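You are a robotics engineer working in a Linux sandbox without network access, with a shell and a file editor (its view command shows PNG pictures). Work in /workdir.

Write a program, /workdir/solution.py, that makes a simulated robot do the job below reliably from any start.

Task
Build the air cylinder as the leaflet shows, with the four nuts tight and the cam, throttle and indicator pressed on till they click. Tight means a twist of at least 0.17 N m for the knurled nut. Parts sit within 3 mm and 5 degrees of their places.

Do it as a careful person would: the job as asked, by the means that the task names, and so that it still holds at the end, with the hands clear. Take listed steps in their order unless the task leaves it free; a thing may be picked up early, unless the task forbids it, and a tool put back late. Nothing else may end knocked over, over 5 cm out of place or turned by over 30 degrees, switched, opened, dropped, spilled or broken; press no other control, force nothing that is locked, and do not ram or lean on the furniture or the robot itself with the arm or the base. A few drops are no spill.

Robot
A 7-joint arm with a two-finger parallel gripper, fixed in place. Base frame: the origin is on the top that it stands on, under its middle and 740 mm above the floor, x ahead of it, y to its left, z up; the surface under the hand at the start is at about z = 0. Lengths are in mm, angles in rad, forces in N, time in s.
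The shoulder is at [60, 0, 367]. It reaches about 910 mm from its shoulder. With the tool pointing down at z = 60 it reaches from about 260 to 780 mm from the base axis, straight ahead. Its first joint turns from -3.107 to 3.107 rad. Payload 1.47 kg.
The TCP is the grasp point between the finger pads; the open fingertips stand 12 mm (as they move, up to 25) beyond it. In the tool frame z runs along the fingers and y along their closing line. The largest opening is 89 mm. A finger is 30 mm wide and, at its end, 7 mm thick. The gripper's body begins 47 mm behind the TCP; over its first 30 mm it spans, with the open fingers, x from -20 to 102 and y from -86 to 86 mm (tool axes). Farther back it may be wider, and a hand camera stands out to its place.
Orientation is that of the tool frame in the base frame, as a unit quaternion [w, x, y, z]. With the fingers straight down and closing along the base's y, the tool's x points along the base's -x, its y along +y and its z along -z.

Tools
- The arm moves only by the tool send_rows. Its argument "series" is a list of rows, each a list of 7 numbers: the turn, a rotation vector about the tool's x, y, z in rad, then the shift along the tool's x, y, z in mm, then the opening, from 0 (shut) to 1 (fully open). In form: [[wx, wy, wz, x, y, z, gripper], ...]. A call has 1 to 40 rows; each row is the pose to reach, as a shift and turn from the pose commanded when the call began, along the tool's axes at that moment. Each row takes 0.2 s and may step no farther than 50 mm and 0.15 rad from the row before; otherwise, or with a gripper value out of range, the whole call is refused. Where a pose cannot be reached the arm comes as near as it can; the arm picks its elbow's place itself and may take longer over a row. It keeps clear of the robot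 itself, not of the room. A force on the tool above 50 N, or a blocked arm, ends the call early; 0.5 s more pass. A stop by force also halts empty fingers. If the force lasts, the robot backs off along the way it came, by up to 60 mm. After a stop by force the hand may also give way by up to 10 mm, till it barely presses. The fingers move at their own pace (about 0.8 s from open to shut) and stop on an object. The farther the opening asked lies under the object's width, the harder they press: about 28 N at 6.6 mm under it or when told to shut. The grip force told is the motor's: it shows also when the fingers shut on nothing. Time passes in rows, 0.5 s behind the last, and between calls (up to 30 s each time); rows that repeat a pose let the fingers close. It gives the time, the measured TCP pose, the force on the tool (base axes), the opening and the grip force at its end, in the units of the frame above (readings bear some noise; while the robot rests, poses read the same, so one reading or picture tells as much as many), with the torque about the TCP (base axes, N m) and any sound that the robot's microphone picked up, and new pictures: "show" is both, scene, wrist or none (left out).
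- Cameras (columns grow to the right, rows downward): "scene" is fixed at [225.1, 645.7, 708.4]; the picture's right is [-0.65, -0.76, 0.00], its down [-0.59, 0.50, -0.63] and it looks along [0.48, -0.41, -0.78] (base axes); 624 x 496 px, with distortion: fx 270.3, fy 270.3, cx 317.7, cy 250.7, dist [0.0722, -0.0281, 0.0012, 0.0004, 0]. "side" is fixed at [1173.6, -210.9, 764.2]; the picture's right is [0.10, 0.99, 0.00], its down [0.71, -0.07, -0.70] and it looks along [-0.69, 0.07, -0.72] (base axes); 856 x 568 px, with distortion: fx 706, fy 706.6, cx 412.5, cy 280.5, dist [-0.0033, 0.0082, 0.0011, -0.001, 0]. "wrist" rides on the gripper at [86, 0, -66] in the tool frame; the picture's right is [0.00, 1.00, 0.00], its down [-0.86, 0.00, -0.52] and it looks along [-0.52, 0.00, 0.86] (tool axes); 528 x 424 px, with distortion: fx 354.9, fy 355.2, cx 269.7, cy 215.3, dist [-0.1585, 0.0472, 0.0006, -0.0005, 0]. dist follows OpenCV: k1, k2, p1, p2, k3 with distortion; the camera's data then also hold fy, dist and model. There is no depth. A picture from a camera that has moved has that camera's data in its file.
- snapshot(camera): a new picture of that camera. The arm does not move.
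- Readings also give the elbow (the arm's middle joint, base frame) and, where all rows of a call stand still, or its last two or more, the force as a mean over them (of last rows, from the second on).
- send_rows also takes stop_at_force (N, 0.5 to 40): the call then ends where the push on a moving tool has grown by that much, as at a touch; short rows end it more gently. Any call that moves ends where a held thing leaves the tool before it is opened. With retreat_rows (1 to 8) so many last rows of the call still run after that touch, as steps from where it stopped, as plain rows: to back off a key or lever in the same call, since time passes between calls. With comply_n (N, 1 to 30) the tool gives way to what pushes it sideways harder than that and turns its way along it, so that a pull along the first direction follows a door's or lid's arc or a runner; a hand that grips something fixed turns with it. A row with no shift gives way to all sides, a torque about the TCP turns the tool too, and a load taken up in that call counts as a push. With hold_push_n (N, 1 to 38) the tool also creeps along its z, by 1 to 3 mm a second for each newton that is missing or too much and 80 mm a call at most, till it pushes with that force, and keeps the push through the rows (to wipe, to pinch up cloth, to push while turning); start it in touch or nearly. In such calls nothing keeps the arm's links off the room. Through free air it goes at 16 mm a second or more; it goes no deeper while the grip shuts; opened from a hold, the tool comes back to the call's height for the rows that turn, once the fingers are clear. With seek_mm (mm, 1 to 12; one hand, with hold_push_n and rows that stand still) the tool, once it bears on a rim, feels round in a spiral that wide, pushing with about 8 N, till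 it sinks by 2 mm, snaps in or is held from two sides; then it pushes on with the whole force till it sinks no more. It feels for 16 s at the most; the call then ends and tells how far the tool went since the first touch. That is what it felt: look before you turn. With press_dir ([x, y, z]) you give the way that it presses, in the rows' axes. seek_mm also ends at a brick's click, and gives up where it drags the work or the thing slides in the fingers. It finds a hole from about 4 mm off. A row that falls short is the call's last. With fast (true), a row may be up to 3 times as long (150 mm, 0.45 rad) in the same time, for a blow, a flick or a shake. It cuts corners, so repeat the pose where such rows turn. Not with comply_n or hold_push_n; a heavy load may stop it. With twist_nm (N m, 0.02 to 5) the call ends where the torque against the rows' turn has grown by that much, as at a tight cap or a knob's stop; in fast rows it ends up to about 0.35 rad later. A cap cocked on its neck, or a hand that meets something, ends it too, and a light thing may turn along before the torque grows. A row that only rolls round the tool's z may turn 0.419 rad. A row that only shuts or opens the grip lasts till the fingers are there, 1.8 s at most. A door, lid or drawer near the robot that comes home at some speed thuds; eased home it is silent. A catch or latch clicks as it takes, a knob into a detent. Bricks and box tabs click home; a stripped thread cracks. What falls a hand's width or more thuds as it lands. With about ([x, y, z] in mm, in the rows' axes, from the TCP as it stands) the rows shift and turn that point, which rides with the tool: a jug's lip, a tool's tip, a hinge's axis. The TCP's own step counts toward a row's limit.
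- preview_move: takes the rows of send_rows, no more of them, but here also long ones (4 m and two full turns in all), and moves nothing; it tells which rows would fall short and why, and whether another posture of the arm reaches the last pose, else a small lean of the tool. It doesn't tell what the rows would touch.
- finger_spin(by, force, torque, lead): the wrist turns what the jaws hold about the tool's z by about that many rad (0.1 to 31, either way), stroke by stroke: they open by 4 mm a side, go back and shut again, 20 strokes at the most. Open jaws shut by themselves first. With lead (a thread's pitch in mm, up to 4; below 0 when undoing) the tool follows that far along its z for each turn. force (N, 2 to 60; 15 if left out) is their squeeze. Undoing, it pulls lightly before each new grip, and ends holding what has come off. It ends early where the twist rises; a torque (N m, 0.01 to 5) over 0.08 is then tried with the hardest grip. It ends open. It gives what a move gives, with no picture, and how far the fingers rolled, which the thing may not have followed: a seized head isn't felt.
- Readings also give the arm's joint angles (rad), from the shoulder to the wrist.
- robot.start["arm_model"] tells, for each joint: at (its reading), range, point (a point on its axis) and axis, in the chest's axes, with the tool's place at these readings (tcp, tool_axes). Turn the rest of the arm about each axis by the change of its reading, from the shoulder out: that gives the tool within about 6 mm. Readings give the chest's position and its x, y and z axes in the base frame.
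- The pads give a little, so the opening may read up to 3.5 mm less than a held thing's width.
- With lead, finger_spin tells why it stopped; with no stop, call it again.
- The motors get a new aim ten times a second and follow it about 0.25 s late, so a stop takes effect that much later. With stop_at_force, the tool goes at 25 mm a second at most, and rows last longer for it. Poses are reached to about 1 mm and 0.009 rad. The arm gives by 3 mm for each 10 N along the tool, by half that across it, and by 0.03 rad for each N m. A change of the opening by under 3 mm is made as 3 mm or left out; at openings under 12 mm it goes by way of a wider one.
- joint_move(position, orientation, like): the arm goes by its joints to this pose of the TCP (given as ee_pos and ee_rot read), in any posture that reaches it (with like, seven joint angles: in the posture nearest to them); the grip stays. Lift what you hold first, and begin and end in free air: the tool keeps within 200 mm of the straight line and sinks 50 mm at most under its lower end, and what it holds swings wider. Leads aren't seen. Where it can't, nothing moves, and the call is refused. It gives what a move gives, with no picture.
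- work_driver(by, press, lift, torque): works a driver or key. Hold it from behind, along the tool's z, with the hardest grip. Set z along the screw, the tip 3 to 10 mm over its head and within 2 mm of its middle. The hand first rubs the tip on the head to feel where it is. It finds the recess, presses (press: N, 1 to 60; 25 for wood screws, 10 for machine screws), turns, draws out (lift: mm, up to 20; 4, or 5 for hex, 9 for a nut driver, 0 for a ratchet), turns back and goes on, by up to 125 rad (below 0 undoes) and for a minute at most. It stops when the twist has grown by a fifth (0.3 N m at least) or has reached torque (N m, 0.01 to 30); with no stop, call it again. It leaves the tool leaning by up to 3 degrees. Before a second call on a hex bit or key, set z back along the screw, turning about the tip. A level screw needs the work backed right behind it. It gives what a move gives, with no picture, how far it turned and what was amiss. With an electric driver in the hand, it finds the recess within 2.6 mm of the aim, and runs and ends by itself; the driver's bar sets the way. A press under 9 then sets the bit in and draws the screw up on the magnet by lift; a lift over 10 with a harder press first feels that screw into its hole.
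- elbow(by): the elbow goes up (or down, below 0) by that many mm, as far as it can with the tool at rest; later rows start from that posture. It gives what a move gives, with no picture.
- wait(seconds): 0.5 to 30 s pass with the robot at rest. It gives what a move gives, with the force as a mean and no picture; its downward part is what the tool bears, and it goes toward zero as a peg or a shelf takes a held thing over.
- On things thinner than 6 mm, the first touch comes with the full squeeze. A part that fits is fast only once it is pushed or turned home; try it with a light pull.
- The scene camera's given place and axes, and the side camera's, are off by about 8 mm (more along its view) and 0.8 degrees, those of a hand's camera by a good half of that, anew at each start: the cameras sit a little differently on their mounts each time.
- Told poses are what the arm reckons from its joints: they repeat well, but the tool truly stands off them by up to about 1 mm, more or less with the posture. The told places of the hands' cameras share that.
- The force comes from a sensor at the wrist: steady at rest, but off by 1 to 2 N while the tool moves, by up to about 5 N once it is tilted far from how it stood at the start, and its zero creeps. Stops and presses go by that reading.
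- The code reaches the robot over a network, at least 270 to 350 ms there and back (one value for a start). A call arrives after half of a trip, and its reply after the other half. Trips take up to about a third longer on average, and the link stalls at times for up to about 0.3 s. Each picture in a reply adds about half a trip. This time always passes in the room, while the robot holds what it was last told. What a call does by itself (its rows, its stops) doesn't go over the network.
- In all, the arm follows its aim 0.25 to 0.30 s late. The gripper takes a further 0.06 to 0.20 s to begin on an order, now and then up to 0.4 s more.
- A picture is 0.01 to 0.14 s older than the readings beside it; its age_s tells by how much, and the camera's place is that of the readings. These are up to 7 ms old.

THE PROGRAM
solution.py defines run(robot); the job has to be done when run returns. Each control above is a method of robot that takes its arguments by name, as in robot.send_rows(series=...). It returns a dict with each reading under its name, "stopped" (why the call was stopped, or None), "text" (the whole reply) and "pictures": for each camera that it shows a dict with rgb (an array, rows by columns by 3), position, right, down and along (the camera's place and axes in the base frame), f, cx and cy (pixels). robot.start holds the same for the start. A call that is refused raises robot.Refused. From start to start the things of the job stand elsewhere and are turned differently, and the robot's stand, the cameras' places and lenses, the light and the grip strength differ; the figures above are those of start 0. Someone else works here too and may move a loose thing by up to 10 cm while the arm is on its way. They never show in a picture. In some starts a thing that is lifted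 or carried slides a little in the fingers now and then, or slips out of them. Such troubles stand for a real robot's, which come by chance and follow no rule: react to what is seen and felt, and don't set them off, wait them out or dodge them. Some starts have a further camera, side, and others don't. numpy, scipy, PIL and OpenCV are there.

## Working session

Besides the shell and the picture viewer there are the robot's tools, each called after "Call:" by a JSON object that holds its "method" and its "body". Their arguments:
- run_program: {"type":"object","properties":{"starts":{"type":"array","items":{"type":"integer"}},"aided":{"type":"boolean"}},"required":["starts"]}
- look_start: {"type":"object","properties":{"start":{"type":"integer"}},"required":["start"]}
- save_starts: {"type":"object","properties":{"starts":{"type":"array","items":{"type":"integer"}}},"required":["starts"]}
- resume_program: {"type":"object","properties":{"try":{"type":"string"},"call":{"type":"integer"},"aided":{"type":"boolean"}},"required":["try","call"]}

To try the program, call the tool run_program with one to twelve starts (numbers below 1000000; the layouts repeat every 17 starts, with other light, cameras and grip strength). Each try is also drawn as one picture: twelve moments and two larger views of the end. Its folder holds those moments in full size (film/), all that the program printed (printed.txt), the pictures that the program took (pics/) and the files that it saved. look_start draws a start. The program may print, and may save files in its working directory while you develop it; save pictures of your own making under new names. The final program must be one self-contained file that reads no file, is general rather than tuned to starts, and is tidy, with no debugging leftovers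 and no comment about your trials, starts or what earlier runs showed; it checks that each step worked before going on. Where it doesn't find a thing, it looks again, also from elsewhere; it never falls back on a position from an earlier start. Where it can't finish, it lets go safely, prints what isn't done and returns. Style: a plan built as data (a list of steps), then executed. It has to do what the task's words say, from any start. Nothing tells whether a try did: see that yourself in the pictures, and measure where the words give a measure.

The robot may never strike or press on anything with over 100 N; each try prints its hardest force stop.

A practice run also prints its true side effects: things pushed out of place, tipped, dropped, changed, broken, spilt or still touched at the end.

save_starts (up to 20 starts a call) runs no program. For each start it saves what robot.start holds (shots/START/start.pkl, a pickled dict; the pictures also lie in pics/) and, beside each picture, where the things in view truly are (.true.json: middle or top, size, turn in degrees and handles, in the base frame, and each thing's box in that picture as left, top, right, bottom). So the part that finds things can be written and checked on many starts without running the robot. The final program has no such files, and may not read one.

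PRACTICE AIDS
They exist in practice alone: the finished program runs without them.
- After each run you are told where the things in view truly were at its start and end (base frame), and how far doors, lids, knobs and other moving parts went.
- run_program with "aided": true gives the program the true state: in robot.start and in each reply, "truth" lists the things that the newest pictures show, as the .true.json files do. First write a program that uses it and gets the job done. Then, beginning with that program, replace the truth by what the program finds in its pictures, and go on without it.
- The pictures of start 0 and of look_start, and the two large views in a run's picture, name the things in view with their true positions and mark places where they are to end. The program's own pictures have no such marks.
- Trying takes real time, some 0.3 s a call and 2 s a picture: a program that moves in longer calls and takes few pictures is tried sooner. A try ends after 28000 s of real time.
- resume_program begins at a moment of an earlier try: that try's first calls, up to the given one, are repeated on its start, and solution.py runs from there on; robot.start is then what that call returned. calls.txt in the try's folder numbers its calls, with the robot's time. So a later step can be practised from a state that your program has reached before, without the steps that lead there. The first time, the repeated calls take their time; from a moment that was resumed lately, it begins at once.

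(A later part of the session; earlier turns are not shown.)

Call:
{"method": "run_program", "body": {"starts": [18,35,52,30,47], "aided": true}}

```text
start 18: the program ran to its end; ended at 873 s after 436 calls; force stops 0; side effects: none; picture: runs/014_start18/film.png
truly, at the start (base frame, mm): cylinder base middle [484.0, 331.0, 63.0], turned -173.0 degrees; cylinder barrel middle [709.0, 207.0, 35.0], turned 38.0 degrees; piston middle [426.0, 22.0, 64.0], turned 56.0 degrees; stop sleeve middle [663.0, 282.0, 10.0], turned -167.0 degrees; return spring middle [623.0, 104.0, 22.0], turned 78.0 degrees; front cap middle [418.0, 190.0, 18.0], turned -77.0 degrees; guide bush middle [557.0, 130.0, 12.0], turned -129.0 degrees; knurled nut middle [258.0, 239.0, 9.0], turned 65.0 degrees; knurled nut middle [391.0, 352.0, 9.0], turned -97.0 degrees; knurled nut middle [278.0, 183.0, 9.0], turned 89.0 degrees; knurled nut middle [505.0, 24.0, 9.0], turned 126.0 degrees; trip cam middle [298.0, 63.0, 12.0], turned 79.0 degrees; air throttle middle [232.0, 312.0, 9.0], turned -39.0 degrees; pressure indicator middle [351.0, 315.0, 8.0], turned -95.0 degrees; fitting holder middle [200.0, 115.0, 9.0], turned 180.0 degrees
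truly, at the end (base frame, mm): cylinder base middle [484.0, 330.0, 63.0], turned -173.0 degrees; cylinder barrel middle [486.0, 315.0, 65.0], turned 3.0 degrees; piston middle [486.0, 315.0, 99.0], turned 58.0 degrees; stop sleeve middle [486.0, 315.0, 61.0], turned -179.0 degrees; return spring middle [486.0, 316.0, 73.0], turned 79.0 degrees; front cap middle [486.0, 316.0, 113.0], turned -83.0 degrees; guide bush middle [487.0, 316.0, 128.0], turned -137.0 degrees; knurled nut middle [517.0, 291.0, 122.0], turned -59.0 degrees; knurled nut middle [454.0, 340.0, 123.0], turned -41.0 degrees; knurled nut middle [461.0, 284.0, 122.0], turned 37.0 degrees; knurled nut middle [510.0, 347.0, 123.0], turned 32.0 degrees; trip cam middle [486.0, 315.0, 166.0], turned 73.0 degrees; air throttle middle [232.0, 312.0, 9.0], turned -39.0 degrees; pressure indicator middle [351.0, 315.0, 8.0], turned -95.0 degrees; fitting holder middle [200.0, 115.0, 9.0], turned 180.0 degrees
 []
[424 t=851.2 rt=926] press 155.4 p [485.5 315.2 183.8] aim [485.67 314.93 183.53] F [-0.63 -0.5   0.37] M [0.07, -0.04, 0.02] gap 21.4 28.2  []
[425 t=852.6 rt=928] press 154.1 p [485.5 315.3 182.5] aim [485.62 315.04 182.17] F [-0.59 -0.47  2.25] M [0.05, 0.03, 0.0] gap 21.4 27.7  []
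[426 t=854.1 rt=931] press 154.1 p [485.7 315.5 182.5] aim [485.62 315.04 180.67] F [-0.95 -0.85  4.9 ] M [0.08, 0.0, 0.01] gap 21.4 27.9  []
[427 t=855.5 rt=934] press 154.0 p [485.7 315.3 182.4] aim [485.62 315.04 179.17] F [-1.25 -0.84  6.39] M [0.15, 0.04, 0.01] gap 21.4 28.3  []
[428 t=856.9 rt=937] press 154.1 p [486.5 315.8 182.5] aim [485.62 315.04 177.67] F [-3.11 -1.94 10.1 ] M [0.07, 0.07, 0.01] gap 21.4 27.4  []
[429 t=858.4 rt=941] press 154.0 p [486.6 315.8 182.4] aim [485.62 315.04 176.17] F [-3.87 -2.19 11.78] M [0.05, 0.07, 0.01] gap 21.4 28.2  []
[430 t=859.8 rt=945] press 153.6 p [486.7 315.9 182. ] aim [485.62 315.04 174.67] F [-5.48 -3.17 15.06] M [0.06, 0.02, 0.0] gap 21.4 28.0  []
   T 431 cam [('base', [484.0, 330.0, 63.0], -173.0, 0, [0.0, 126.0]), ('cap', [486.0, 316.0, 113.0], -83.0, 0, [95.0, 130.0]), ('bush', [487.0, 316.0, 128.0], -137.0, 1, [116.0, 140.0]), ('nut', [517.0, 291.0, 122.0], -59.0, 0, [114.0, 131.0]), ('nut', [454.0, 340.0, 123.0], -41.0, 0, [114.0, 131.0]), ('nut', [461.0, 284.0, 122.0], 37.0, 0, [114.0, 131.0]), ('nut', [510.0, 347.0, 123.0], 32.0, 0, [114.0, 131.0]), ('cam', [488.0, 316.0, 166.0], 72.0, 1, [154.0, 177.0])]
   T 434 cam [('base', [484.0, 330.0, 63.0], -173.0, 0, [0.0, 126.0]), ('cap', [486.0, 316.0, 113.0], -83.0, 0, [95.0, 130.0]), ('bush', [487.0, 316.0, 128.0], -137.0, 0, [116.0, 140.0]), ('nut', [517.0, 291.0, 122.0], -59.0, 0, [114.0, 131.0]), ('nut', [454.0, 340.0, 123.0], -41.0, 0, [114.0, 131.0]), ('nut', [461.0, 284.0, 122.0], 37.0, 0, [114.0, 131.0]), ('nut', [510.0, 347.0, 123.0], 32.0, 0, [114.0, 131.0]), ('cam', [486.0, 315.0, 166.0], 73.0, 0, [154.0, 177.0])]
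Traceback (most recent call last):
  File "solution.py", line 548, in run
    try: go(robot)
         ~~^^^^^^^
  File "solution.py", line 628, in go
    travel(a,shifted(G(P),-G(P)[:3,2]*20+UP*50),z=230,opening=36); say(a,'over'); v=a.look()
    ~~~~~~^^^^^^^^^^^^^^^^^^^^^^^^^^^^^^^^^^^^^^^^^^^^^^^^^^^^^^^
  File "solution.py", line 493, in travel
    assert a.follow(P,**kw),a.stopped
           ~~~~~~~~^^^^^^^^
AssertionError: stopped in row 19: the arm was blocked (forearm on something outside); the commanded pose is now the measured one

start 35: the program ran to its end; ended at 966 s after 487 calls; force stops 0; side effects: none; picture: runs/014_start35/film.png
truly, at the start (base frame, mm): cylinder base middle [484.0, 331.0, 63.0], turned -173.0 degrees; cylinder barrel middle [709.0, 207.0, 35.0], turned 38.0 degrees; piston middle [426.0, 22.0, 64.0], turned 56.0 degrees; stop sleeve middle [663.0, 282.0, 10.0], turned -167.0 degrees; return spring middle [623.0, 104.0, 22.0], turned 78.0 degrees; front cap middle [418.0, 190.0, 18.0], turned -77.0 degrees; guide bush middle [557.0, 130.0, 12.0], turned -129.0 degrees; knurled nut middle [258.0, 239.0, 9.0], turned 65.0 degrees; knurled nut middle [391.0, 352.0, 9.0], turned -97.0 degrees; knurled nut middle [278.0, 183.0, 9.0], turned 89.0 degrees; knurled nut middle [505.0, 24.0, 9.0], turned 126.0 degrees; trip cam middle [298.0, 63.0, 12.0], turned 79.0 degrees; air throttle middle [232.0, 312.0, 9.0], turned -39.0 degrees; pressure indicator middle [351.0, 315.0, 8.0], turned -95.0 degrees; fitting holder middle [200.0, 115.0, 9.0], turned 180.0 degrees
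truly, at the end (base frame, mm): cylinder base middle [484.0, 331.0, 63.0], turned -173.0 degrees; cylinder barrel middle [486.0, 316.0, 65.0], turned 27.0 degrees; piston middle [486.0, 316.0, 99.0], turned 60.0 degrees; stop sleeve middle [487.0, 316.0, 61.0], turned -153.0 degrees; return spring middle [485.0, 315.0, 73.0], turned 83.0 degrees; front cap middle [486.0, 316.0, 113.0], turned -83.0 degrees; guide bush middle [487.0, 316.0, 128.0], turned -137.0 degrees; knurled nut middle [517.0, 291.0, 122.0], turned -57.0 degrees; knurled nut middle [454.0, 340.0, 123.0], turned -30.0 degrees; knurled nut middle [461.0, 285.0, 122.0], turned 38.0 degrees; knurled nut middle [510.0, 347.0, 123.0], turned 147.0 degrees; trip cam middle [486.0, 316.0, 166.0], turned 75.0 degrees; air throttle middle [500.0, 380.0, 57.0], turned 97.0 degrees; pressure indicator middle [456.0, 374.0, 54.0], turned 92.0 degrees
06, 0.03] gap 16.7 27.8  []
[473 t=946.1 rt=1066] press 44.4 p [498.  398.9  83.5] aim [498.  398.7  80.2] F [-0.34 -2.94  6.97] M [-0.11, -0.03, 0.01] gap 16.7 27.8  []
[474 t=947.6 rt=1069] press 44.3 p [498.  398.9  83.4] aim [498.  398.7  78.7] F [-1.2  -3.41  8.98] M [-0.16, 0.01, -0.01] gap 16.7 27.8  []
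[475 t=949.0 rt=1072] press 38.1 p [498.  399.   77.3] aim [498.  398.7  77.2] F [ 0.28 -3.14  1.33] M [0.05, -0.12, 0.08] gap 16.7 27.8  []
[476 t=950.6 rt=1075] press 37.2 p [497.8 399.   76.4] aim [498.  398.7  75.7] F [ 1.   -2.76  1.85] M [0.05, -0.09, 0.07] gap 16.7 28.2  []
[477 t=952.1 rt=1078] press 34.5 p [497.9 399.   73.7] aim [498.  398.7  74.2] F [ 0.25 -3.39  1.48] M [0.08, -0.11, 0.08] gap 16.7 27.9  []
[478 t=953.6 rt=1081] press 33.5 p [498.  399.   72.7] aim [498.  398.7  72.7] F [ 0.38 -3.55  2.38] M [0.09, -0.07, 0.05] gap 16.7 27.5  []
[479 t=955.1 rt=1084] press 33.4 p [497.9 399.   72.6] aim [498.  398.7  71.2] F [ 0.57 -3.29  3.92] M [0.06, -0.09, 0.06] gap 16.7 27.9  []
[480 t=956.6 rt=1086] press 33.3 p [498.1 399.2  72.4] aim [498.  398.7  69.7] F [-2.21 -5.53  8.19] M [-0.1, 0.03, -0.03] gap 16.7 28.1  []
[481 t=958.1 rt=1088] press 33.3 p [498.1 399.1  72.4] aim [498.  398.7  68.2] F [-1.72 -5.    9.55] M [-0.11, 0.02, -0.02] gap 16.7 28.0  []
   T 482 throttle [('base', [484.0, 331.0, 63.0], -173.0, 0, [0.0, 126.0]), ('cap', [486.0, 316.0, 113.0], -83.0, 0, [95.0, 130.0]), ('bush', [487.0, 316.0, 128.0], -137.0, 0, [116.0, 140.0]), ('nut', [517.0, 291.0, 122.0], -57.0, 0, [114.0, 131.0]), ('nut', [454.0, 340.0, 123.0], -30.0, 0, [114.0, 131.0]), ('nut', [461.0, 285.0, 122.0], 38.0, 0, [114.0, 131.0]), ('nut', [510.0, 347.0, 123.0], 147.0, 0, [114.0, 131.0]), ('cam', [486.0, 316.0, 166.0], 75.0, 0, [154.0, 177.0]), ('throttle', [500.0, 381.0, 57.0], 96.0, 2, [33.0, 81.0]), ('indicator', [456.0, 374.0, 54.0], 92.0, 0, [33.0, 74.0])]
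   T 485 throttle [('base', [484.0, 331.0, 63.0], -173.0, 0, [0.0, 126.0]), ('cap', [486.0, 316.0, 113.0], -83.0, 0, [95.0, 130.0]), ('bush', [487.0, 316.0, 128.0], -137.0, 0, [116.0, 140.0]), ('nut', [517.0, 291.0, 122.0], -57.0, 0, [114.0, 131.0]), ('nut', [454.0, 340.0, 123.0], -30.0, 0, [114.0, 131.0]), ('nut', [461.0, 285.0, 122.0], 38.0, 0, [114.0, 131.0]), ('nut', [510.0, 347.0, 123.0], 147.0, 0, [114.0, 131.0]), ('cam', [486.0, 316.0, 166.0], 75.0, 0, [154.0, 177.0]), ('throttle', [500.0, 380.0, 57.0], 97.0, 0, [33.0, 81.0]), ('indicator', [456.0, 374.0, 54.0], 92.0, 0, [33.0, 74.0])]

start 52: the program ran to its end; ended at 930 s after 487 calls; force stops 0; side effects: none; picture: runs/014_start52/film.png
truly, at the start (base frame, mm): cylinder base middle [484.0, 331.0, 63.0], turned -173.0 degrees; cylinder barrel middle [709.0, 207.0, 35.0], turned 38.0 degrees; piston middle [426.0, 22.0, 64.0], turned 56.0 degrees; stop sleeve middle [663.0, 282.0, 10.0], turned -167.0 degrees; return spring middle [623.0, 104.0, 22.0], turned 78.0 degrees; front cap middle [418.0, 190.0, 18.0], turned -77.0 degrees; guide bush middle [557.0, 130.0, 12.0], turned -129.0 degrees; knurled nut middle [258.0, 239.0, 9.0], turned 65.0 degrees; knurled nut middle [391.0, 352.0, 9.0], turned -97.0 degrees; knurled nut middle [278.0, 183.0, 9.0], turned 89.0 degrees; knurled nut middle [505.0, 24.0, 9.0], turned 126.0 degrees; trip cam middle [298.0, 63.0, 12.0], turned 79.0 degrees; air throttle middle [232.0, 312.0, 9.0], turned -39.0 degrees; pressure indicator middle [351.0, 315.0, 8.0], turned -95.0 degrees; leaflet middle [495.0, -135.0, 133.0], turned -176.0 degrees; fitting holder middle [200.0, 115.0, 9.0], turned 180.0 degrees
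truly, at the end (base frame, mm): cylinder base middle [484.0, 331.0, 63.0], turned -173.0 degrees; cylinder barrel middle [486.0, 316.0, 65.0], turned 29.0 degrees; piston middle [486.0, 316.0, 99.0], turned 61.0 degrees; stop sleeve middle [487.0, 316.0, 61.0], turned -178.0 degrees; return spring middle [486.0, 316.0, 73.0], turned 81.0 degrees; front cap middle [486.0, 316.0, 113.0], turned -82.0 degrees; guide bush middle [486.0, 316.0, 128.0], turned -133.0 degrees; knurled nut middle [517.0, 292.0, 122.0], turned -55.0 degrees; knurled nut middle [454.0, 340.0, 123.0], turned -20.0 degrees; knurled nut middle [461.0, 285.0, 122.0], turned 45.0 degrees; knurled nut middle [510.0, 347.0, 123.0], turned 33.0 degrees; trip cam middle [486.0, 317.0, 166.0], turned 77.0 degrees; air throttle middle [500.0, 361.0, 49.0], turned -137.0 degrees; pressure indicator middle [456.0, 375.0, 54.0], turned 104.0 degrees
] gap 16.8 25.9  []
[473 t=910.3 rt=1008] press 45.5 p [496.3 402.2  84.8] aim [496.3 401.5  82.1] F [-2.51 -1.56  6.54] M [-0.03, 0.03, 0.01] gap 16.8 26.3  []
[474 t=911.8 rt=1010] press 45.5 p [496.4 402.3  84.8] aim [496.3 401.5  80.6] F [-3.34 -1.64  8.12] M [-0.08, 0.06, -0.01] gap 16.8 25.7  []
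[475 t=913.2 rt=1014] press 45.4 p [496.7 402.5  84.7] aim [496.3 401.5  79.1] F [-4.22 -2.3  11.19] M [-0.14, 0.06, -0.03] gap 16.8 25.9  []
[476 t=914.7 rt=1017] press 45.5 p [496.7 402.5  84.7] aim [496.3 401.5  77.6] F [-3.75 -2.64 12.71] M [-0.19, 0.05, -0.03] gap 16.8 26.1  []
[477 t=916.1 rt=1019] press 45.3 p [497.  402.7  84.5] aim [497.  402.7  84.5] F [-4.18 -2.9  14.5 ] M [-0.23, 0.03, -0.04] gap 16.8 25.6  []
[478 t=917.6 rt=1022] press 45.1 p [497.3 403.2  84.3] aim [497.  402.7  83. ] F [-4.92 -3.11 17.6 ] M [-0.3, 0.07, -0.07] gap 17.1 25.5  []
[479 t=919.0 rt=1024] press 44.9 p [497.3 403.3  84.1] aim [497.  402.7  81.5] F [-5.66 -2.69 19.27] M [-0.32, 0.08, -0.08] gap 17.1 26.1  []
[480 t=920.5 rt=1027] press 43.7 p [497.5 403.9  82.9] aim [497.  402.7  80. ] F [-5.88 -2.36 19.67] M [-0.31, 0.12, -0.11] gap 16.8 25.7  []
[481 t=922.0 rt=1029] press 42.6 p [497.2 403.8  81.8] aim [497.  402.7  78.5] F [-6.19 -2.1  20.18] M [-0.33, 0.11, -0.12] gap 16.8 25.7  []
   T 482 throttle [('base', [484.0, 331.0, 63.0], -173.0, 0, [0.0, 126.0]), ('cap', [486.0, 316.0, 113.0], -82.0, 0, [95.0, 130.0]), ('bush', [486.0, 316.0, 128.0], -133.0, 0, [116.0, 140.0]), ('nut', [517.0, 292.0, 122.0], -55.0, 0, [114.0, 131.0]), ('nut', [454.0, 340.0, 123.0], -20.0, 0, [114.0, 131.0]), ('nut', [461.0, 285.0, 122.0], 45.0, 0, [114.0, 131.0]), ('nut', [510.0, 347.0, 123.0], 33.0, 0, [114.0, 131.0]), ('cam', [486.0, 317.0, 166.0], 77.0, 0, [154.0, 177.0]), ('throttle', [500.0, 385.0, 70.0], 104.0, 2, [46.0, 94.0]), ('indicator', [456.0, 375.0, 54.0], 104.0, 0, [33.0, 74.0])]
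   T 485 throttle [('base', [484.0, 331.0, 63.0], -173.0, 0, [0.0, 126.0]), ('cap', [486.0, 316.0, 113.0], -82.0, 0, [95.0, 130.0]), ('bush', [486.0, 316.0, 128.0], -133.0, 0, [116.0, 140.0]), ('nut', [517.0, 292.0, 122.0], -55.0, 0, [114.0, 131.0]), ('nut', [454.0, 340.0, 123.0], -20.0, 0, [114.0, 131.0]), ('nut', [461.0, 285.0, 122.0], 45.0, 0, [114.0, 131.0]), ('nut', [510.0, 347.0, 123.0], 33.0, 0, [114.0, 131.0]), ('cam', [486.0, 317.0, 166.0], 77.0, 0, [154.0, 177.0]), ('throttle', [500.0, 361.0, 49.0], -137.0, 97, [36.0, 61.0]), ('indicator', [456.0, 375.0, 54.0], 104.0, 0, [33.0, 74.0])]

start 30: the program ran to its end; ended at 841 s after 420 calls; force stops 0; side effects: none; picture: runs/014_start30/film.png
truly, at the start (base frame, mm): cylinder base middle [420.0, -308.0, 63.0], turned -64.0 degrees; cylinder barrel middle [562.0, -266.0, 35.0], turned -62.0 degrees; piston middle [488.0, -481.0, 64.0], turned 76.0 degrees; stop sleeve middle [258.0, -210.0, 10.0], turned -120.0 degrees; return spring middle [247.0, -321.0, 22.0], turned -148.0 degrees; front cap middle [642.0, -328.0, 18.0], turned -3.0 degrees; guide bush middle [333.0, -411.0, 12.0], turned -12.0 degrees; knurled nut middle [459.0, -158.0, 9.0], turned -33.0 degrees; knurled nut middle [522.0, -139.0, 9.0], turned 157.0 degrees; knurled nut middle [335.0, -182.0, 9.0], turned 23.0 degrees; knurled nut middle [343.0, -10.0, 9.0], turned -52.0 degrees; trip cam middle [334.0, -82.0, 12.0], turned 26.0 degrees; air throttle middle [377.0, -140.0, 9.0], turned -105.0 degrees; pressure indicator middle [412.0, -49.0, 8.0], turned -178.0 degrees; leaflet middle [207.0, -513.0, 133.0], turned 138.0 degrees; fitting holder middle [187.0, -166.0, 9.0], turned 135.0 degrees
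truly, at the end (base frame, mm): cylinder base middle [419.0, -307.0, 63.0], turned -63.0 degrees; cylinder barrel middle [433.0, -299.0, 65.0], turned -97.0 degrees; piston middle [433.0, -299.0, 99.0], turned 61.0 degrees; stop sleeve middle [433.0, -300.0, 61.0], turned -133.0 degrees; return spring middle [433.0, -301.0, 73.0], turned -149.0 degrees; front cap middle [432.0, -300.0, 112.0], turned -64.0 degrees; guide bush middle [433.0, -299.0, 128.0], turned -18.0 degrees; knurled nut middle [445.0, -262.0, 122.0], turned -156.0 degrees; knurled nut middle [420.0, -337.0, 123.0], turned -176.0 degrees; knurled nut middle [470.0, -312.0, 122.0], turned -25.0 degrees; knurled nut middle [395.0, -287.0, 122.0], turned -105.0 degrees; trip cam middle [433.0, -299.0, 166.0], turned -25.0 degrees; air throttle middle [377.0, -140.0, 9.0], turned -105.0 degrees; pressure indicator middle [412.0, -49.0, 8.0], turned -178.0 degrees; fitting holder middle [187.0, -166.0, 9.0], turned 135.0 degrees
1 0.75 0.47] M [-0.08, 0.04, 0.02] gap 21.7 27.8  []
[407 t=817.1 rt=900] press 155.7 p [ 433.3 -299.   184. ] aim [ 433.26 -299.21  183.63] F [0.31 0.6  0.61] M [-0.05, 0.05, 0.02] gap 21.7 27.7  []
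[408 t=818.6 rt=903] press 154.2 p [ 433.2 -299.   182.5] aim [ 433.26 -299.21  182.13] F [-0.01  0.94  2.62] M [-0.09, 0.07, 0.01] gap 21.7 27.7  []
[409 t=820.1 rt=906] press 154.1 p [ 433.3 -299.2  182.4] aim [ 433.26 -299.21  180.63] F [-0.52  1.28  5.5 ] M [-0.08, 0.12, 0.01] gap 21.7 28.2  []
[410 t=821.5 rt=909] press 154.1 p [ 433.4 -299.4  182.4] aim [ 433.26 -299.21  179.13] F [-1.65  1.96  7.91] M [-0.07, 0.15, 0.02] gap 21.7 27.9  []
[411 t=823.0 rt=913] press 153.9 p [ 433.5 -299.4  182.2] aim [ 433.26 -299.21  177.63] F [-2.56  2.14 11.46] M [-0.07, 0.17, 0.02] gap 21.7 27.8  []
[412 t=824.5 rt=916] press 153.8 p [ 433.6 -299.5  182.1] aim [ 433.26 -299.21  176.13] F [-3.43  2.55 13.68] M [-0.05, 0.15, 0.02] gap 21.7 27.5  []
[413 t=826.0 rt=919] press 152.4 p [ 433.7 -300.2  180.7] aim [ 433.26 -299.21  174.63] F [-4.76  3.02 15.86] M [-0.05, 0.15, 0.04] gap 21.7 27.3  []
   T 414 cam [('base', [419.0, -307.0, 63.0], -63.0, 0, [0.0, 126.0]), ('cap', [432.0, -300.0, 112.0], -64.0, 0, [95.0, 130.0]), ('bush', [433.0, -300.0, 128.0], -18.0, 0, [116.0, 140.0]), ('nut', [445.0, -262.0, 122.0], -156.0, 0, [114.0, 131.0]), ('nut', [420.0, -337.0, 123.0], -176.0, 0, [114.0, 131.0]), ('nut', [470.0, -312.0, 122.0], -25.0, 0, [114.0, 131.0]), ('nut', [395.0, -287.0, 122.0], -105.0, 0, [114.0, 131.0]), ('cam', [434.0, -300.0, 166.0], -25.0, 1, [154.0, 177.0])]
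   T 417 cam [('base', [419.0, -307.0, 63.0], -63.0, 0, [0.0, 126.0]), ('cap', [432.0, -300.0, 112.0], -64.0, 0, [95.0, 130.0]), ('bush', [433.0, -299.0, 128.0], -18.0, 0, [116.0, 140.0]), ('nut', [445.0, -262.0, 122.0], -156.0, 0, [114.0, 131.0]), ('nut', [420.0, -337.0, 123.0], -176.0, 0, [114.0, 131.0]), ('nut', [470.0, -312.0, 122.0], -25.0, 0, [114.0, 131.0]), ('nut', [395.0, -287.0, 122.0], -105.0, 0, [114.0, 131.0]), ('cam', [433.0, -299.0, 166.0], -25.0, 0, [154.0, 177.0])]
Traceback (most recent call last):
  File "solution.py", line 548, in run
    try: go(robot)
         ~~^^^^^^^
  File "solution.py", line 628, in go
    travel(a,shifted(G(P),-G(P)[:3,2]*20+UP*50),z=230,opening=36); say(a,'over'); v=a.look()
    ~~~~~~^^^^^^^^^^^^^^^^^^^^^^^^^^^^^^^^^^^^^^^^^^^^^^^^^^^^^^^
  File "solution.py", line 494, in travel
    assert a.go(goal),a.stopped
           ~~~~^^^^^^
AssertionError: None

start 47: the program ran to its end; ended at 863 s after 420 calls; force stops 0; side effects: none; picture: runs/014_start47/film.png
truly, at the start (base frame, mm): cylinder base middle [420.0, -308.0, 63.0], turned -64.0 degrees; cylinder barrel middle [562.0, -266.0, 35.0], turned -62.0 degrees; piston middle [488.0, -481.0, 64.0], turned 76.0 degrees; stop sleeve middle [258.0, -210.0, 10.0], turned -120.0 degrees; return spring middle [247.0, -321.0, 22.0], turned -148.0 degrees; front cap middle [642.0, -328.0, 18.0], turned -3.0 degrees; guide bush middle [333.0, -411.0, 12.0], turned -12.0 degrees; knurled nut middle [459.0, -158.0, 9.0], turned -33.0 degrees; knurled nut middle [522.0, -139.0, 9.0], turned 157.0 degrees; knurled nut middle [335.0, -182.0, 9.0], turned 23.0 degrees; knurled nut middle [343.0, -10.0, 9.0], turned -52.0 degrees; trip cam middle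 [334.0, -82.0, 12.0], turned 26.0 degrees; air throttle middle [377.0, -140.0, 9.0], turned -105.0 degrees; pressure indicator middle [412.0, -49.0, 8.0], turned -178.0 degrees; fitting holder middle [187.0, -166.0, 9.0], turned 135.0 degrees
truly, at the end (base frame, mm): cylinder base middle [420.0, -308.0, 63.0], turned -64.0 degrees; cylinder barrel middle [434.0, -301.0, 65.0], turned -99.0 degrees; piston middle [433.0, -301.0, 99.0], turned 58.0 degrees; stop sleeve middle [433.0, -301.0, 61.0], turned -131.0 degrees; return spring middle [433.0, -301.0, 73.0], turned -146.0 degrees; front cap middle [434.0, -301.0, 112.0], turned -65.0 degrees; guide bush middle [434.0, -301.0, 128.0], turned -25.0 degrees; knurled nut middle [447.0, -264.0, 123.0], turned -165.0 degrees; knurled nut middle [420.0, -339.0, 123.0], turned 8.0 degrees; knurled nut middle [471.0, -314.0, 123.0], turned -107.0 degrees; knurled nut middle [396.0, -288.0, 122.0], turned -153.0 degrees; trip cam middle [433.0, -301.0, 165.0], turned -27.0 degrees; air throttle middle [377.0, -140.0, 9.0], turned -105.0 degrees; pressure indicator middle [412.0, -49.0, 8.0], turned -178.0 degrees; fitting holder middle [187.0, -166.0, 9.0], turned 135.0 degrees
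-300.5  177.9] F [0.18 0.19 7.16] M [0.08, 0.15, 0.0] gap 21.6 24.6  []
[407 t=839.4 rt=973] press 153.7 p [ 433.8 -301.7  182. ] aim [ 432.5 -300.5  176.4] F [-1.68  1.73 11.38] M [0.15, 0.16, 0.0] gap 21.6 25.1  []
[408 t=840.9 rt=977] press 153.7 p [ 433.9 -301.6  182. ] aim [ 432.5 -300.5  174.9] F [-1.32  1.5  12.71] M [0.12, 0.17, 0.0] gap 21.6 24.4  []
[409 t=842.4 rt=981] press 152.7 p [ 434.5 -301.9  181. ] aim [ 432.5 -300.5  173.4] F [-2.35  2.07 14.86] M [0.12, 0.15, 0.01] gap 21.6 25.2  []
[410 t=843.9 rt=984] press 151.1 p [ 434.  -301.6  179.4] aim [ 432.5 -300.5  171.9] F [-2.67  2.16 15.13] M [0.09, 0.19, 0.01] gap 21.6 25.1  ['heard: snap']
[411 t=845.4 rt=987] press 151.1 p [ 434.  -301.6  179.4] aim [ 434.  -301.6  179.4] F [-3.25  2.76 17.43] M [0.14, 0.21, 0.0] gap 21.6 25.1  []
[412 t=846.9 rt=991] press 151.0 p [ 434.1 -301.7  179.3] aim [ 434.  -301.6  177.9] F [-4.91  3.96 21.29] M [0.15, 0.23, 0.02] gap 21.6 24.6  []
[413 t=848.3 rt=994] press 148.8 p [ 434.4 -302.3  177.1] aim [ 434.  -301.6  176.4] F [-3.74  2.48 19.01] M [0.14, 0.23, 0.04] gap 21.6 24.5  []
   T 414 cam [('base', [420.0, -308.0, 63.0], -64.0, 0, [0.0, 126.0]), ('cap', [434.0, -301.0, 112.0], -65.0, 0, [95.0, 130.0]), ('bush', [434.0, -302.0, 128.0], -25.0, 0, [116.0, 140.0]), ('nut', [447.0, -264.0, 123.0], -165.0, 0, [114.0, 131.0]), ('nut', [420.0, -339.0, 123.0], 8.0, 0, [114.0, 131.0]), ('nut', [471.0, -314.0, 123.0], -107.0, 0, [114.0, 131.0]), ('nut', [396.0, -288.0, 122.0], -153.0, 0, [114.0, 131.0]), ('cam', [435.0, -302.0, 165.0], -27.0, 0, [153.0, 176.0])]
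   T 417 cam [('base', [420.0, -308.0, 63.0], -64.0, 0, [0.0, 126.0]), ('cap', [434.0, -301.0, 112.0], -65.0, 0, [95.0, 130.0]), ('bush', [434.0, -301.0, 128.0], -25.0, 0, [116.0, 140.0]), ('nut', [447.0, -264.0, 123.0], -165.0, 0, [114.0, 131.0]), ('nut', [420.0, -339.0, 123.0], 8.0, 0, [114.0, 131.0]), ('nut', [471.0, -314.0, 123.0], -107.0, 0, [114.0, 131.0]), ('nut', [396.0, -288.0, 122.0], -153.0, 0, [114.0, 131.0]), ('cam', [433.0, -301.0, 165.0], -27.0, 0, [153.0, 176.0])]
Traceback (most recent call last):
  File "solution.py", line 548, in run
    try: go(robot)
         ~~^^^^^^^
  File "solution.py", line 628, in go
    travel(a,shifted(G(P),-G(P)[:3,2]*20+UP*50),z=230,opening=36); say(a,'over'); v=a.look()
    ~~~~~~^^^^^^^^^^^^^^^^^^^^^^^^^^^^^^^^^^^^^^^^^^^^^^^^^^^^^^^
  File "solution.py", line 494, in travel
    assert a.go(goal),a.stopped
           ~~~~^^^^^^
AssertionError: None
```

```bash
cd /workdir; for r in runs/014_start*; do echo == $r; grep -c . $r/printed.txt; grep "calib\|LOST\|MOVED\|DROPPED\|Error\|Watchdog\|Refused" $r/printed.txt | sed 's/aim \[[^]]*\]//; s/\[.stopped.*//; s/the commanded pose.*//' | cut -c1-250; done
```

```text
== runs/014_start18
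242
calib [-2.15  1.86 -2.46  0.02  0.01 -0.02 -0.15  0.09  0.03] 1.2110108652802276 Fit(x=array([ 2.05, -1.22, -0.63,  0.01, -0.01,  0.  ,  0.67,  0.04, -0.01,  0.04]), match=0.6191087637284312, count=2521)
MOVED {'name': 'cylinder barrel', 'centre': [717.0, 117.0, 35.0], 'size': [47.0, 47.0, 70.0], 'yaw': 38.0, 'tilt': 0, 'foot_top_z': [0.0, 70.0]}
[39 t=70.8 rt=51] DROPPED p [716.5 116.8 201. ]  F [ 0.  -0.3  0.1] M [0.04, 0.01, 0.0] gap 9.4 2.2 stopped in row 4: the held thing left the tool; 
AssertionError: stopped in row 19: the arm was blocked (forearm on something outside); 
== runs/014_start30
232
calib [  2.54   2.15 -11.77   0.    -0.     0.01  -0.2    0.31  -0.01] 0.4290349317963672 Fit(x=array([  0.52,   1.44, -11.27,  -0.  ,   0.01,   0.  ,  -0.48,   0.36,   0.  ,   0.01]), match=0.6824359286362958, count=2512)
AssertionError: None
== runs/014_start35
281
calib [ 3.56 -1.29  3.12  0.    0.01 -0.02 -0.61  1.11  0.02] 1.0283996283873582 Fit(x=array([ 4.92, -2.96,  4.06, -0.01,  0.01, -0.  , -0.14,  1.07,  0.01,  0.08]), match=0.6986221774393879, count=2516)
== runs/014_start47
232
calib [-3.08  5.32 -2.28  0.   -0.    0.01 -0.12  0.26 -0.01] 0.51268625806195 Fit(x=array([-2.86,  4.29, -1.81, -0.  , -0.  ,  0.  , -0.28,  0.27, -0.01, -0.07]), match=0.6786871047247024, count=2520)
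AssertionError: None
== runs/014_start52
281
calib [ 0.27 -0.12 -4.96 -0.    0.01 -0.02 -0.72  0.31  0.03] 1.0943007397142144 Fit(x=array([-0.52, -2.03, -4.03, -0.01,  0.01, -0.02, -0.46,  0.49,  0.03, -0.07]), match=0.6572296614686632, count=2521)
```

```bash
cd /workdir; f() { sed 's/aim \[[^]]*\]//; s/\[.stopped.*//; s/the commanded pose.*//; s/the force on the tool changed by as much as was asked/FORCE/; s/ rt=[0-9]*//' | cut -c1-200; }; grep -h "heard" runs/014_*/printed.txt | f; echo; for s in 35 47; do echo == $s; grep "turn\|stroke" runs/014_start$s/printed.txt | awk '{print}' | sed 's/.*\] \(turn [-0-9.]*\|stroke [0-9.]*\).* F \(\[[^]]*\]\) M \[[^,]*,[^,]*, \([^]]*\)\] gap \([0-9.]* [0-9.]*\)\(.\{0,30\}\).*/\1 \3 (\4)\5/' | sed 's/  \[\]//' | tr '\n' ';' ; echo; done
```

```text
[410 t=843.9] press 151.1 p [ 434.  -301.6  179.4]  F [-2.67  2.16 15.13] M [0.09, 0.19, 0.01] gap 21.6 25.1  ['heard: snap']

== 35
stroke 2.2 0.03 (21.1 27.7);stroke 7.4 0.02 (21.1 27.6);stroke 12.6 0.02 (21.1 28.3);stroke 17.8 0.03 (21.7 27.7);stroke 23.0 0.02 (21.7 27.8);stroke 28.2 0.02 (21.7 27.8);stroke 33.4 -0.01 (21.7 27.9);stroke 35.8 -0.02 (21.7 28.1);turn 0 0.03 (22.0 27.8);turn 1 0.03 (22.0 27.7);turn 2 0.03 (22.0 27.7);turn 3 0.03 (22.0 27.8);turn 4 0.03 (22.0 27.8);turn 5 0.03 (22.0 27.5);turn 6 0.02 (22.0 27.8);turn 7 0.03 (22.0 27.9);turn 8 0.04 (22.0 27.6);turn 9 0.02 (22.0 28.3);turn 10 0.04 (22.0 27.5);turn 11 0.03 (22.0 27.8);turn 12 0.04 (22.0 27.6);turn 13 0.04 (22.0 28.2);turn 14 0.03 (22.0 27.6);turn 15 0.02 (22.0 28.0);stroke 2.0 0.02 (21.7 27.6);stroke 7.2 0.02 (21.7 28.0);stroke 12.4 0.03 (21.1 28.0);stroke 17.6 0.03 (21.1 27.4);stroke 22.8 0.03 (21.1 27.6);stroke 28.0 0.01 (21.7 28.6);stroke 33.2 0.03 (21.7 27.2);stroke 33.9 -0.02 (21.7 27.6) stopped in row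 4: the torque ;turn 1.193023261066899 -0.04 (21.1 28.0) stopped in row 21: the torque;turn 0 0.09 (21.1 27.9);turn 1 0.13 (21.1 28.2);turn 2 0.13 (21.1 28.1);turn 3 0.12 (21.1 27.5);turn 4 0.13 (21.1 27.7);turn 5 0.07 (21.1 27.7);turn 6 0.09 (21.1 27.9);turn 7 0.1 (21.1 27.4);stroke 2.1 0.0 (21.1 28.1);stroke 7.3 0.03 (21.7 28.3);stroke 12.5 0.01 (21.7 27.6);stroke 17.7 -0.01 (21.7 28.3);stroke 22.9 -0.01 (21.7 27.9);stroke 28.1 -0.02 (22.0 28.0);stroke 33.3 -0.01 (22.0 28.4);stroke 35.8 0.03 (22.0 27.8);turn 0.8242873675982056 -0.08 (21.1 27.8) stopped in row 25: the torque;turn 0 0.17 (21.1 27.9);turn 1 0.16 (21.1 27.5);turn 2 0.17 (21.1 27.5);turn 3 0.18 (21.1 28.1);turn 4 0.17 (21.1 27.9);turn 5 0.2 (21.7 27.8);turn 6 0.17 (21.7 28.1);turn 7 0.2 (21.7 28.1);stroke 2.1 0.03 (22.0 27.9);stroke 7.3 -0.01 (21.7 28.0);stroke 12.5 0.02 (21.1 27.9);stroke 17.7 0.03 (21.7 28.2);stroke 22.9 0.02 (21.7 28.2);stroke 28.1 0.03 (21.7 27.7);stroke 33.3 -0.01 (22.0 28.0);stroke 35.8 0.02 (22.0 28.1);turn 1.2389984834053855 -0.1 (22.0 28.3) stopped in row 19: the torque;turn 0 0.14 (22.0 27.7);turn 1 0.1 (22.0 27.9);turn 2 0.13 (22.0 28.0);turn 3 0.12 (22.0 27.8);turn 4 0.13 (22.0 28.2);turn 5 0.12 (22.0 27.7);turn 6 0.08 (21.7 27.9);turn 7 0.09 (21.1 27.9);
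== 47
stroke 2.1 0.0 (21.6 25.1);stroke 7.3 -0.04 (21.1 24.8);stroke 12.5 -0.01 (21.6 25.1);stroke 17.7 0.02 (21.6 24.9);stroke 22.9 0.01 (21.6 24.4);stroke 28.1 0.02 (21.6 25.1);stroke 33.3 -0.02 (21.6 24.3);stroke 35.8 0.02 (21.6 24.8);turn 0 0.0 (22.1 24.3);turn 1 0.02 (22.1 24.9);turn 2 0.01 (22.1 24.5);turn 3 0.03 (22.1 24.9);turn 4 0.0 (22.1 25.2);turn 5 0.01 (22.1 25.0);turn 6 0.02 (22.1 24.7);turn 7 0.02 (22.1 24.6);turn 8 0.02 (22.1 24.7);turn 9 0.02 (22.1 25.2);turn 10 0.02 (22.1 24.8);turn 11 0.02 (22.1 24.9);turn 12 0.02 (22.1 25.0);turn 13 0.02 (22.1 25.5);turn 14 0.0 (22.1 24.7);turn 15 0.02 (22.1 24.9);stroke 2.2 -0.01 (21.6 24.7);stroke 7.4 -0.02 (21.6 25.0);stroke 12.6 -0.02 (22.1 24.8);stroke 17.8 -0.02 (22.1 25.1);stroke 23.0 -0.01 (22.1 25.0);stroke 28.2 0.0 (22.1 25.1);stroke 33.4 -0.03 (22.1 25.2);stroke 35.8 -0.02 (21.6 24.9);turn -0.4019779593291739 -0.02 (21.6 25.3);turn 0 0.02 (21.6 25.1);turn 1 -0.01 (21.6 25.1);turn 2 0.0 (21.6 25.1);turn 3 0.0 (21.6 24.4);turn 4 0.0 (21.6 25.3);turn 5 0.01 (21.6 25.2);turn 6 0.01 (21.6 24.9);turn 7 0.02 (21.6 24.6);stroke 2.1 -0.02 (22.1 25.4);stroke 7.3 -0.02 (22.1 25.1);stroke 12.5 -0.04 (22.1 25.8);stroke 17.7 -0.02 (22.1 25.1);stroke 22.9 0.01 (22.1 24.3);stroke 28.1 -0.03 (21.6 25.0);stroke 33.3 0.01 (21.6 25.2);stroke 35.8 0.01 (21.1 25.0);turn -0.3976212208094374 0.02 (21.6 25.1);turn 0 0.01 (21.6 25.3);turn 1 0.03 (21.6 25.1);turn 2 0.02 (21.6 24.8);turn 3 0.02 (21.6 24.4);turn 4 0.01 (21.6 25.1);turn 5 0.01 (21.6 25.1);turn 6 -0.01 (21.6 25.1);turn 7 0.01 (21.6 24.7);stroke 2.2 0.01 (21.6 24.5);stroke 7.4 0.0 (21.1 25.6);stroke 12.6 -0.02 (21.1 24.7);stroke 17.8 0.02 (21.1 24.7);stroke 23.0 -0.02 (21.6 25.1);stroke 28.2 -0.01 (21.6 25.2);stroke 33.4 0.02 (21.6 25.3);stroke 35.8 0.01 (21.6 24.8);turn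 0.4000590599035707 -0.1 (22.1 24.6) stopped in row 30: the torque;turn 0 0.07 (21.6 24.1);turn 1 0.09 (21.1 24.9);turn 2 0.1 (21.1 24.7);turn 3 0.13 (21.1 25.1);turn 4 0.19 (21.1 24.4);turn 5 0.2 (21.6 25.2);turn 6 0.18 (21.6 25.0);turn 7 0.25 (21.6 25.2);
```

```bash
cd /workdir; f() { sed 's/\[.stopped.*//; s/the commanded pose.*//; s/the force on the tool changed by as much as was asked/FORCE/; s/ rt=[0-9]*//' | cut -c1-220; }; sed -n '/ over p/,$p' runs/014_start35/printed.txt | grep -v "^   T" | f; for s in 18 30 35 47 52; do echo; grep -h " in off" runs/014_start$s/printed.txt | sed 's/.*in off \(\[[^]]*\]\).* F \(\[[^]]*\]\).*/\1/' | tr -s ' ' | tr '\n' ' '; done
```

```text
[420 t=866.9] over p [348.1 278.7  86.7] aim [347.93 278.91  87.32] F [-0.2 -0.6  0.4] M [0.01, -0.03, -0.02] gap 36.9 0.1  []
Fit(x=array([ 0.04, -2.76, -0.  ]), match=0.6159043859262936, count=122)
[423 t=870.6] down p [349.5 293.6  27. ] aim [349.41 293.53  27.41] F [ 0.  -0.8  0.5] M [0.0, -0.01, 0.0] gap 36.9 0.1  []
[425 t=872.8] shut p [349.4 293.5  27.2] aim [349.41 293.52  27.35] F [-0.06 -0.65  0.86] M [-0.03, -0.02, -0.01] gap 16.1 27.6  []
held Fit(x=array([ 0.23, -0.36, -0.55, -0.03, -0.01,  0.  ]), match=0.5069648892271752, count=102)
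[[-0.01  0.88 -0.47  2.06]
 [ 1.    0.   -0.01  0.3 ]
 [-0.   -0.47 -0.88 44.73]
 [ 0.    0.    0.    1.  ]]
[431 t=882.6] there p [453.7 393.9 139.8] aim [453.33 393.26 139.78] F [ 0.1 -0.6  0.8] M [0.17, 0.01, 0.01] gap 16.1 27.6  []
[[  0.99  -0.12  -0.01 456.55]
 [  0.12   0.99   0.04 373.42]
 [  0.01  -0.04   1.   100.08]
 [  0.     0.     0.     1.  ]]
base Fit(x=array([-0.14, -0.82, -0.01]), match=0.5727902482565544, count=503)
base Fit(x=array([ 0.31, -0.67, -0.  ]), match=0.72756647254406, count=383)
[436 t=889.5] in 45.6 p [453.8 394.2  85.3] aim [453.8 394.2  85.3] F [-0.1 -0.9  1.2] M [0.1, -0.03, 0.02] gap 16.1 28.2 stopped in row 3: FORCE; 
[438 t=891.6] press 45.6 p [453.9 394.2  85.3] aim [453.8 394.2  83.8] F [ 0.27 -2.1   3.6 ] M [-0.03, -0.06, 0.03] gap 16.1 27.6  []
[439 t=893.1] press 45.6 p [454.  394.3  85.3] aim [453.8 394.2  82.3] F [-1.19 -3.08  7.88] M [-0.12, -0.01, 0.01] gap 16.1 28.1  []
[440 t=894.6] press 45.6 p [454.1 394.5  85.2] aim [453.8 394.2  80.8] F [-1.87 -3.47 10.07] M [-0.2, 0.0, -0.01] gap 16.1 28.0  []
[441 t=896.1] press 45.4 p [454.4 395.8  85. ] aim [453.8 394.2  79.3] F [-2.46 -3.27 13.23] M [-0.22, 0.02, -0.02] gap 16.1 27.5  []
[442 t=897.6] press 45.1 p [454.4 396.3  84.8] aim [453.8 394.2  77.8] F [-2.94 -2.97 14.86] M [-0.21, 0.04, -0.03] gap 16.1 27.8  []
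[443 t=899.1] press 36.4 p [453.8 394.7  76.2] aim [453.8  394.35  76.27] F [ 0.95 -0.76  2.11] M [0.1, -0.12, 0.08] gap 16.1 27.9  []
[444 t=900.8] press 36.0 p [453.9 394.7  75.8] aim [453.8  394.35  74.77] F [ 0.16 -1.07  2.8 ] M [0.05, -0.06, 0.04] gap 16.1 27.4  []
[445 t=902.3] press 35.9 p [453.7 394.7  75.6] aim [453.8  394.35  73.27] F [ 0.09 -2.06  5.34] M [0.01, -0.02, 0.03] gap 16.1 27.5  []
[446 t=903.8] press 35.7 p [453.8 394.7  75.4] aim [453.8  394.35  71.77] F [-1.26 -3.19  9.34] M [-0.1, -0.02, 0.01] gap 16.1 27.8  []
[447 t=905.3] press 35.5 p [453.9 394.8  75.2] aim [453.8  394.35  70.27] F [-2.14 -4.01 11.52] M [-0.12, -0.01, 0.0] gap 16.1 27.4  []
[454 t=919.0] over p [257.8 292.1  86.5] aim [257.5  291.65  87.26] F [-0.4 -0.4  1. ] M [-0.05, -0.16, -0.09] gap 35.6 0.0  []
Fit(x=array([ 0.46, -1.41,  0.  ]), match=0.49468515687069653, count=118)
[457 t=922.8] down p [244.3 301.3  27.5] aim [244.37 301.07  27.56] F [-0.5 -0.6  0.5] M [0.01, -0.1, -0.1] gap 35.6 0.1  []
[459 t=925.0] shut p [244.2 301.3  27.6] aim [244.32 301.14  27.57] F [-0.37 -0.62  0.42] M [0.03, -0.09, -0.11] gap 16.7 28.1  []
held Fit(x=array([ 0.13, -1.2 , -0.33,  0.01, -0.  , -0.  ]), match=0.672113162955058, count=97)
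[[-0.    0.86 -0.51  2.25]
 [ 1.    0.   -0.    0.06]
 [-0.   -0.51 -0.86 44.04]
 [ 0.    0.    0.    1.  ]]
[465 t=935.8] there p [496.5 399.7 138.4] aim [497.11 399.67 139.  ] F [-0.4 -0.2  0.5] M [0.1, -0.06, 0.04] gap 16.7 27.8  []
[[  0.99  -0.13  -0.   499.17]
 [  0.13   0.99  -0.01 379.75]
 [  0.     0.01   1.    99.17]
 [  0.     0.     0.     1.  ]]
base Fit(x=array([-0.22,  0.71,  0.  ]), match=0.5375165979570478, count=474)
base Fit(x=array([-0.11, -0.44,  0.  ]), match=0.5828176724708687, count=295)
[470 t=942.5] in 44.0 p [498.  398.7  83.2] aim [498.  398.7  83.2] F [-0.7 -0.8  0.9] M [0.15, -0.06, 0.06] gap 16.7 27.6 stopped in row 4: FORCE; 
[472 t=944.6] press 44.3 p [498.  398.8  83.5] aim [498.  398.7  81.7] F [ 0.57 -2.    3.29] M [0.0, -0.06, 0.03] gap 16.7 27.8  []
[473 t=946.1] press 44.4 p [498.  398.9  83.5] aim [498.  398.7  80.2] F [-0.34 -2.94  6.97] M [-0.11, -0.03, 0.01] gap 16.7 27.8  []
[474 t=947.6] press 44.3 p [498.  398.9  83.4] aim [498.  398.7  78.7] F [-1.2  -3.41  8.98] M [-0.16, 0.01, -0.01] gap 16.7 27.8  []
[475 t=949.0] press 38.1 p [498.  399.   77.3] aim [498.  398.7  77.2] F [ 0.28 -3.14  1.33] M [0.05, -0.12, 0.08] gap 16.7 27.8  []
[476 t=950.6] press 37.2 p [497.8 399.   76.4] aim [498.  398.7  75.7] F [ 1.   -2.76  1.85] M [0.05, -0.09, 0.07] gap 16.7 28.2  []
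[477 t=952.1] press 34.5 p [497.9 399.   73.7] aim [498.  398.7  74.2] F [ 0.25 -3.39  1.48] M [0.08, -0.11, 0.08] gap 16.7 27.9  []
[478 t=953.6] press 33.5 p [498.  399.   72.7] aim [498.  398.7  72.7] F [ 0.38 -3.55  2.38] M [0.09, -0.07, 0.05] gap 16.7 27.5  []
[479 t=955.1] press 33.4 p [497.9 399.   72.6] aim [498.  398.7  71.2] F [ 0.57 -3.29  3.92] M [0.06, -0.09, 0.06] gap 16.7 27.9  []
[480 t=956.6] press 33.3 p [498.1 399.2  72.4] aim [498.  398.7  69.7] F [-2.21 -5.53  8.19] M [-0.1, 0.03, -0.03] gap 16.7 28.1  []
[481 t=958.1] press 33.3 p [498.1 399.1  72.4] aim [498.  398.7  68.2] F [-1.72 -5.    9.55] M [-0.11, 0.02, -0.02] gap 16.7 28.0  []

[-0.4 -0.33 30.13] [ 0.15 0.55 35.13] [ 0.16 0.42 94.47] [-0.12 -0.4 76.15] [-0.38 0.26 94.95] [-27.76 27.12 119.89] [ 28.09 -29. 119.87] [ 28.4 27.94 119.99] [-28.19 -28.36 124.7 ] [ -0.55 -0.56 116.16] [ -0.52 0.4 161.11] 
[ 0.77 -0.01 29.74] [ 0.1 1.2 37.79] [ 0.52 -0.05 94.47] [ 0.72 0.42 75.48] [-0.08 -0.19 95.17] [-27.39 28.12 119.86] [ 27.95 -28.6 119.96] [ 28.65 27.85 119.82] [-27.21 -28.21 119.68] [ 0.32 0.1 127.8 ] [ 0.67 0.28 161.17] 
[-0.54 -0.2 29.73] [-0.79 -0.18 35.06] [-0.02 0.29 94.81] [-0.56 0.11 76.13] [ 0.51 0.07 94.98] [-28.61 27.38 119.63] [ 27.85 -28.4 119.8 ] [ 28.28 28.26 119.01] [-28.81 -27.95 119.88] [ -0.6 -0.89 115.81] [ -0.37 -0.49 160.55] 
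[-0.18 0.06 30.3 ] [ 0.37 0.16 34.95] [ 0.05 0.21 94.65] [-0.47 0.12 75.37] [ 0.59 0.21 95.03] [-28.39 28.08 124.82] [ 28.85 -27.77 124.76] [ 28.27 28.18 125.4 ] [-28.35 -28.04 119.73] [ 0.7 0.42 116.03] [ -0.2 -0.43 154.13] 
[-0.69 -0.2 30.43] [-1.14 0.07 35.18] [-0.35 0.25 95. ] [-0.18 0.79 76.11] [ 0.14 -0.37 95.2 ] [-28.63 28.62 120.07] [ 27.75 -27.9 119.73] [ 28.08 28.49 120. ] [-28.81 -27.86 124.42] [ -0.32 -0.1 115.93] [ -0.2 -0.2 161.35] 
```

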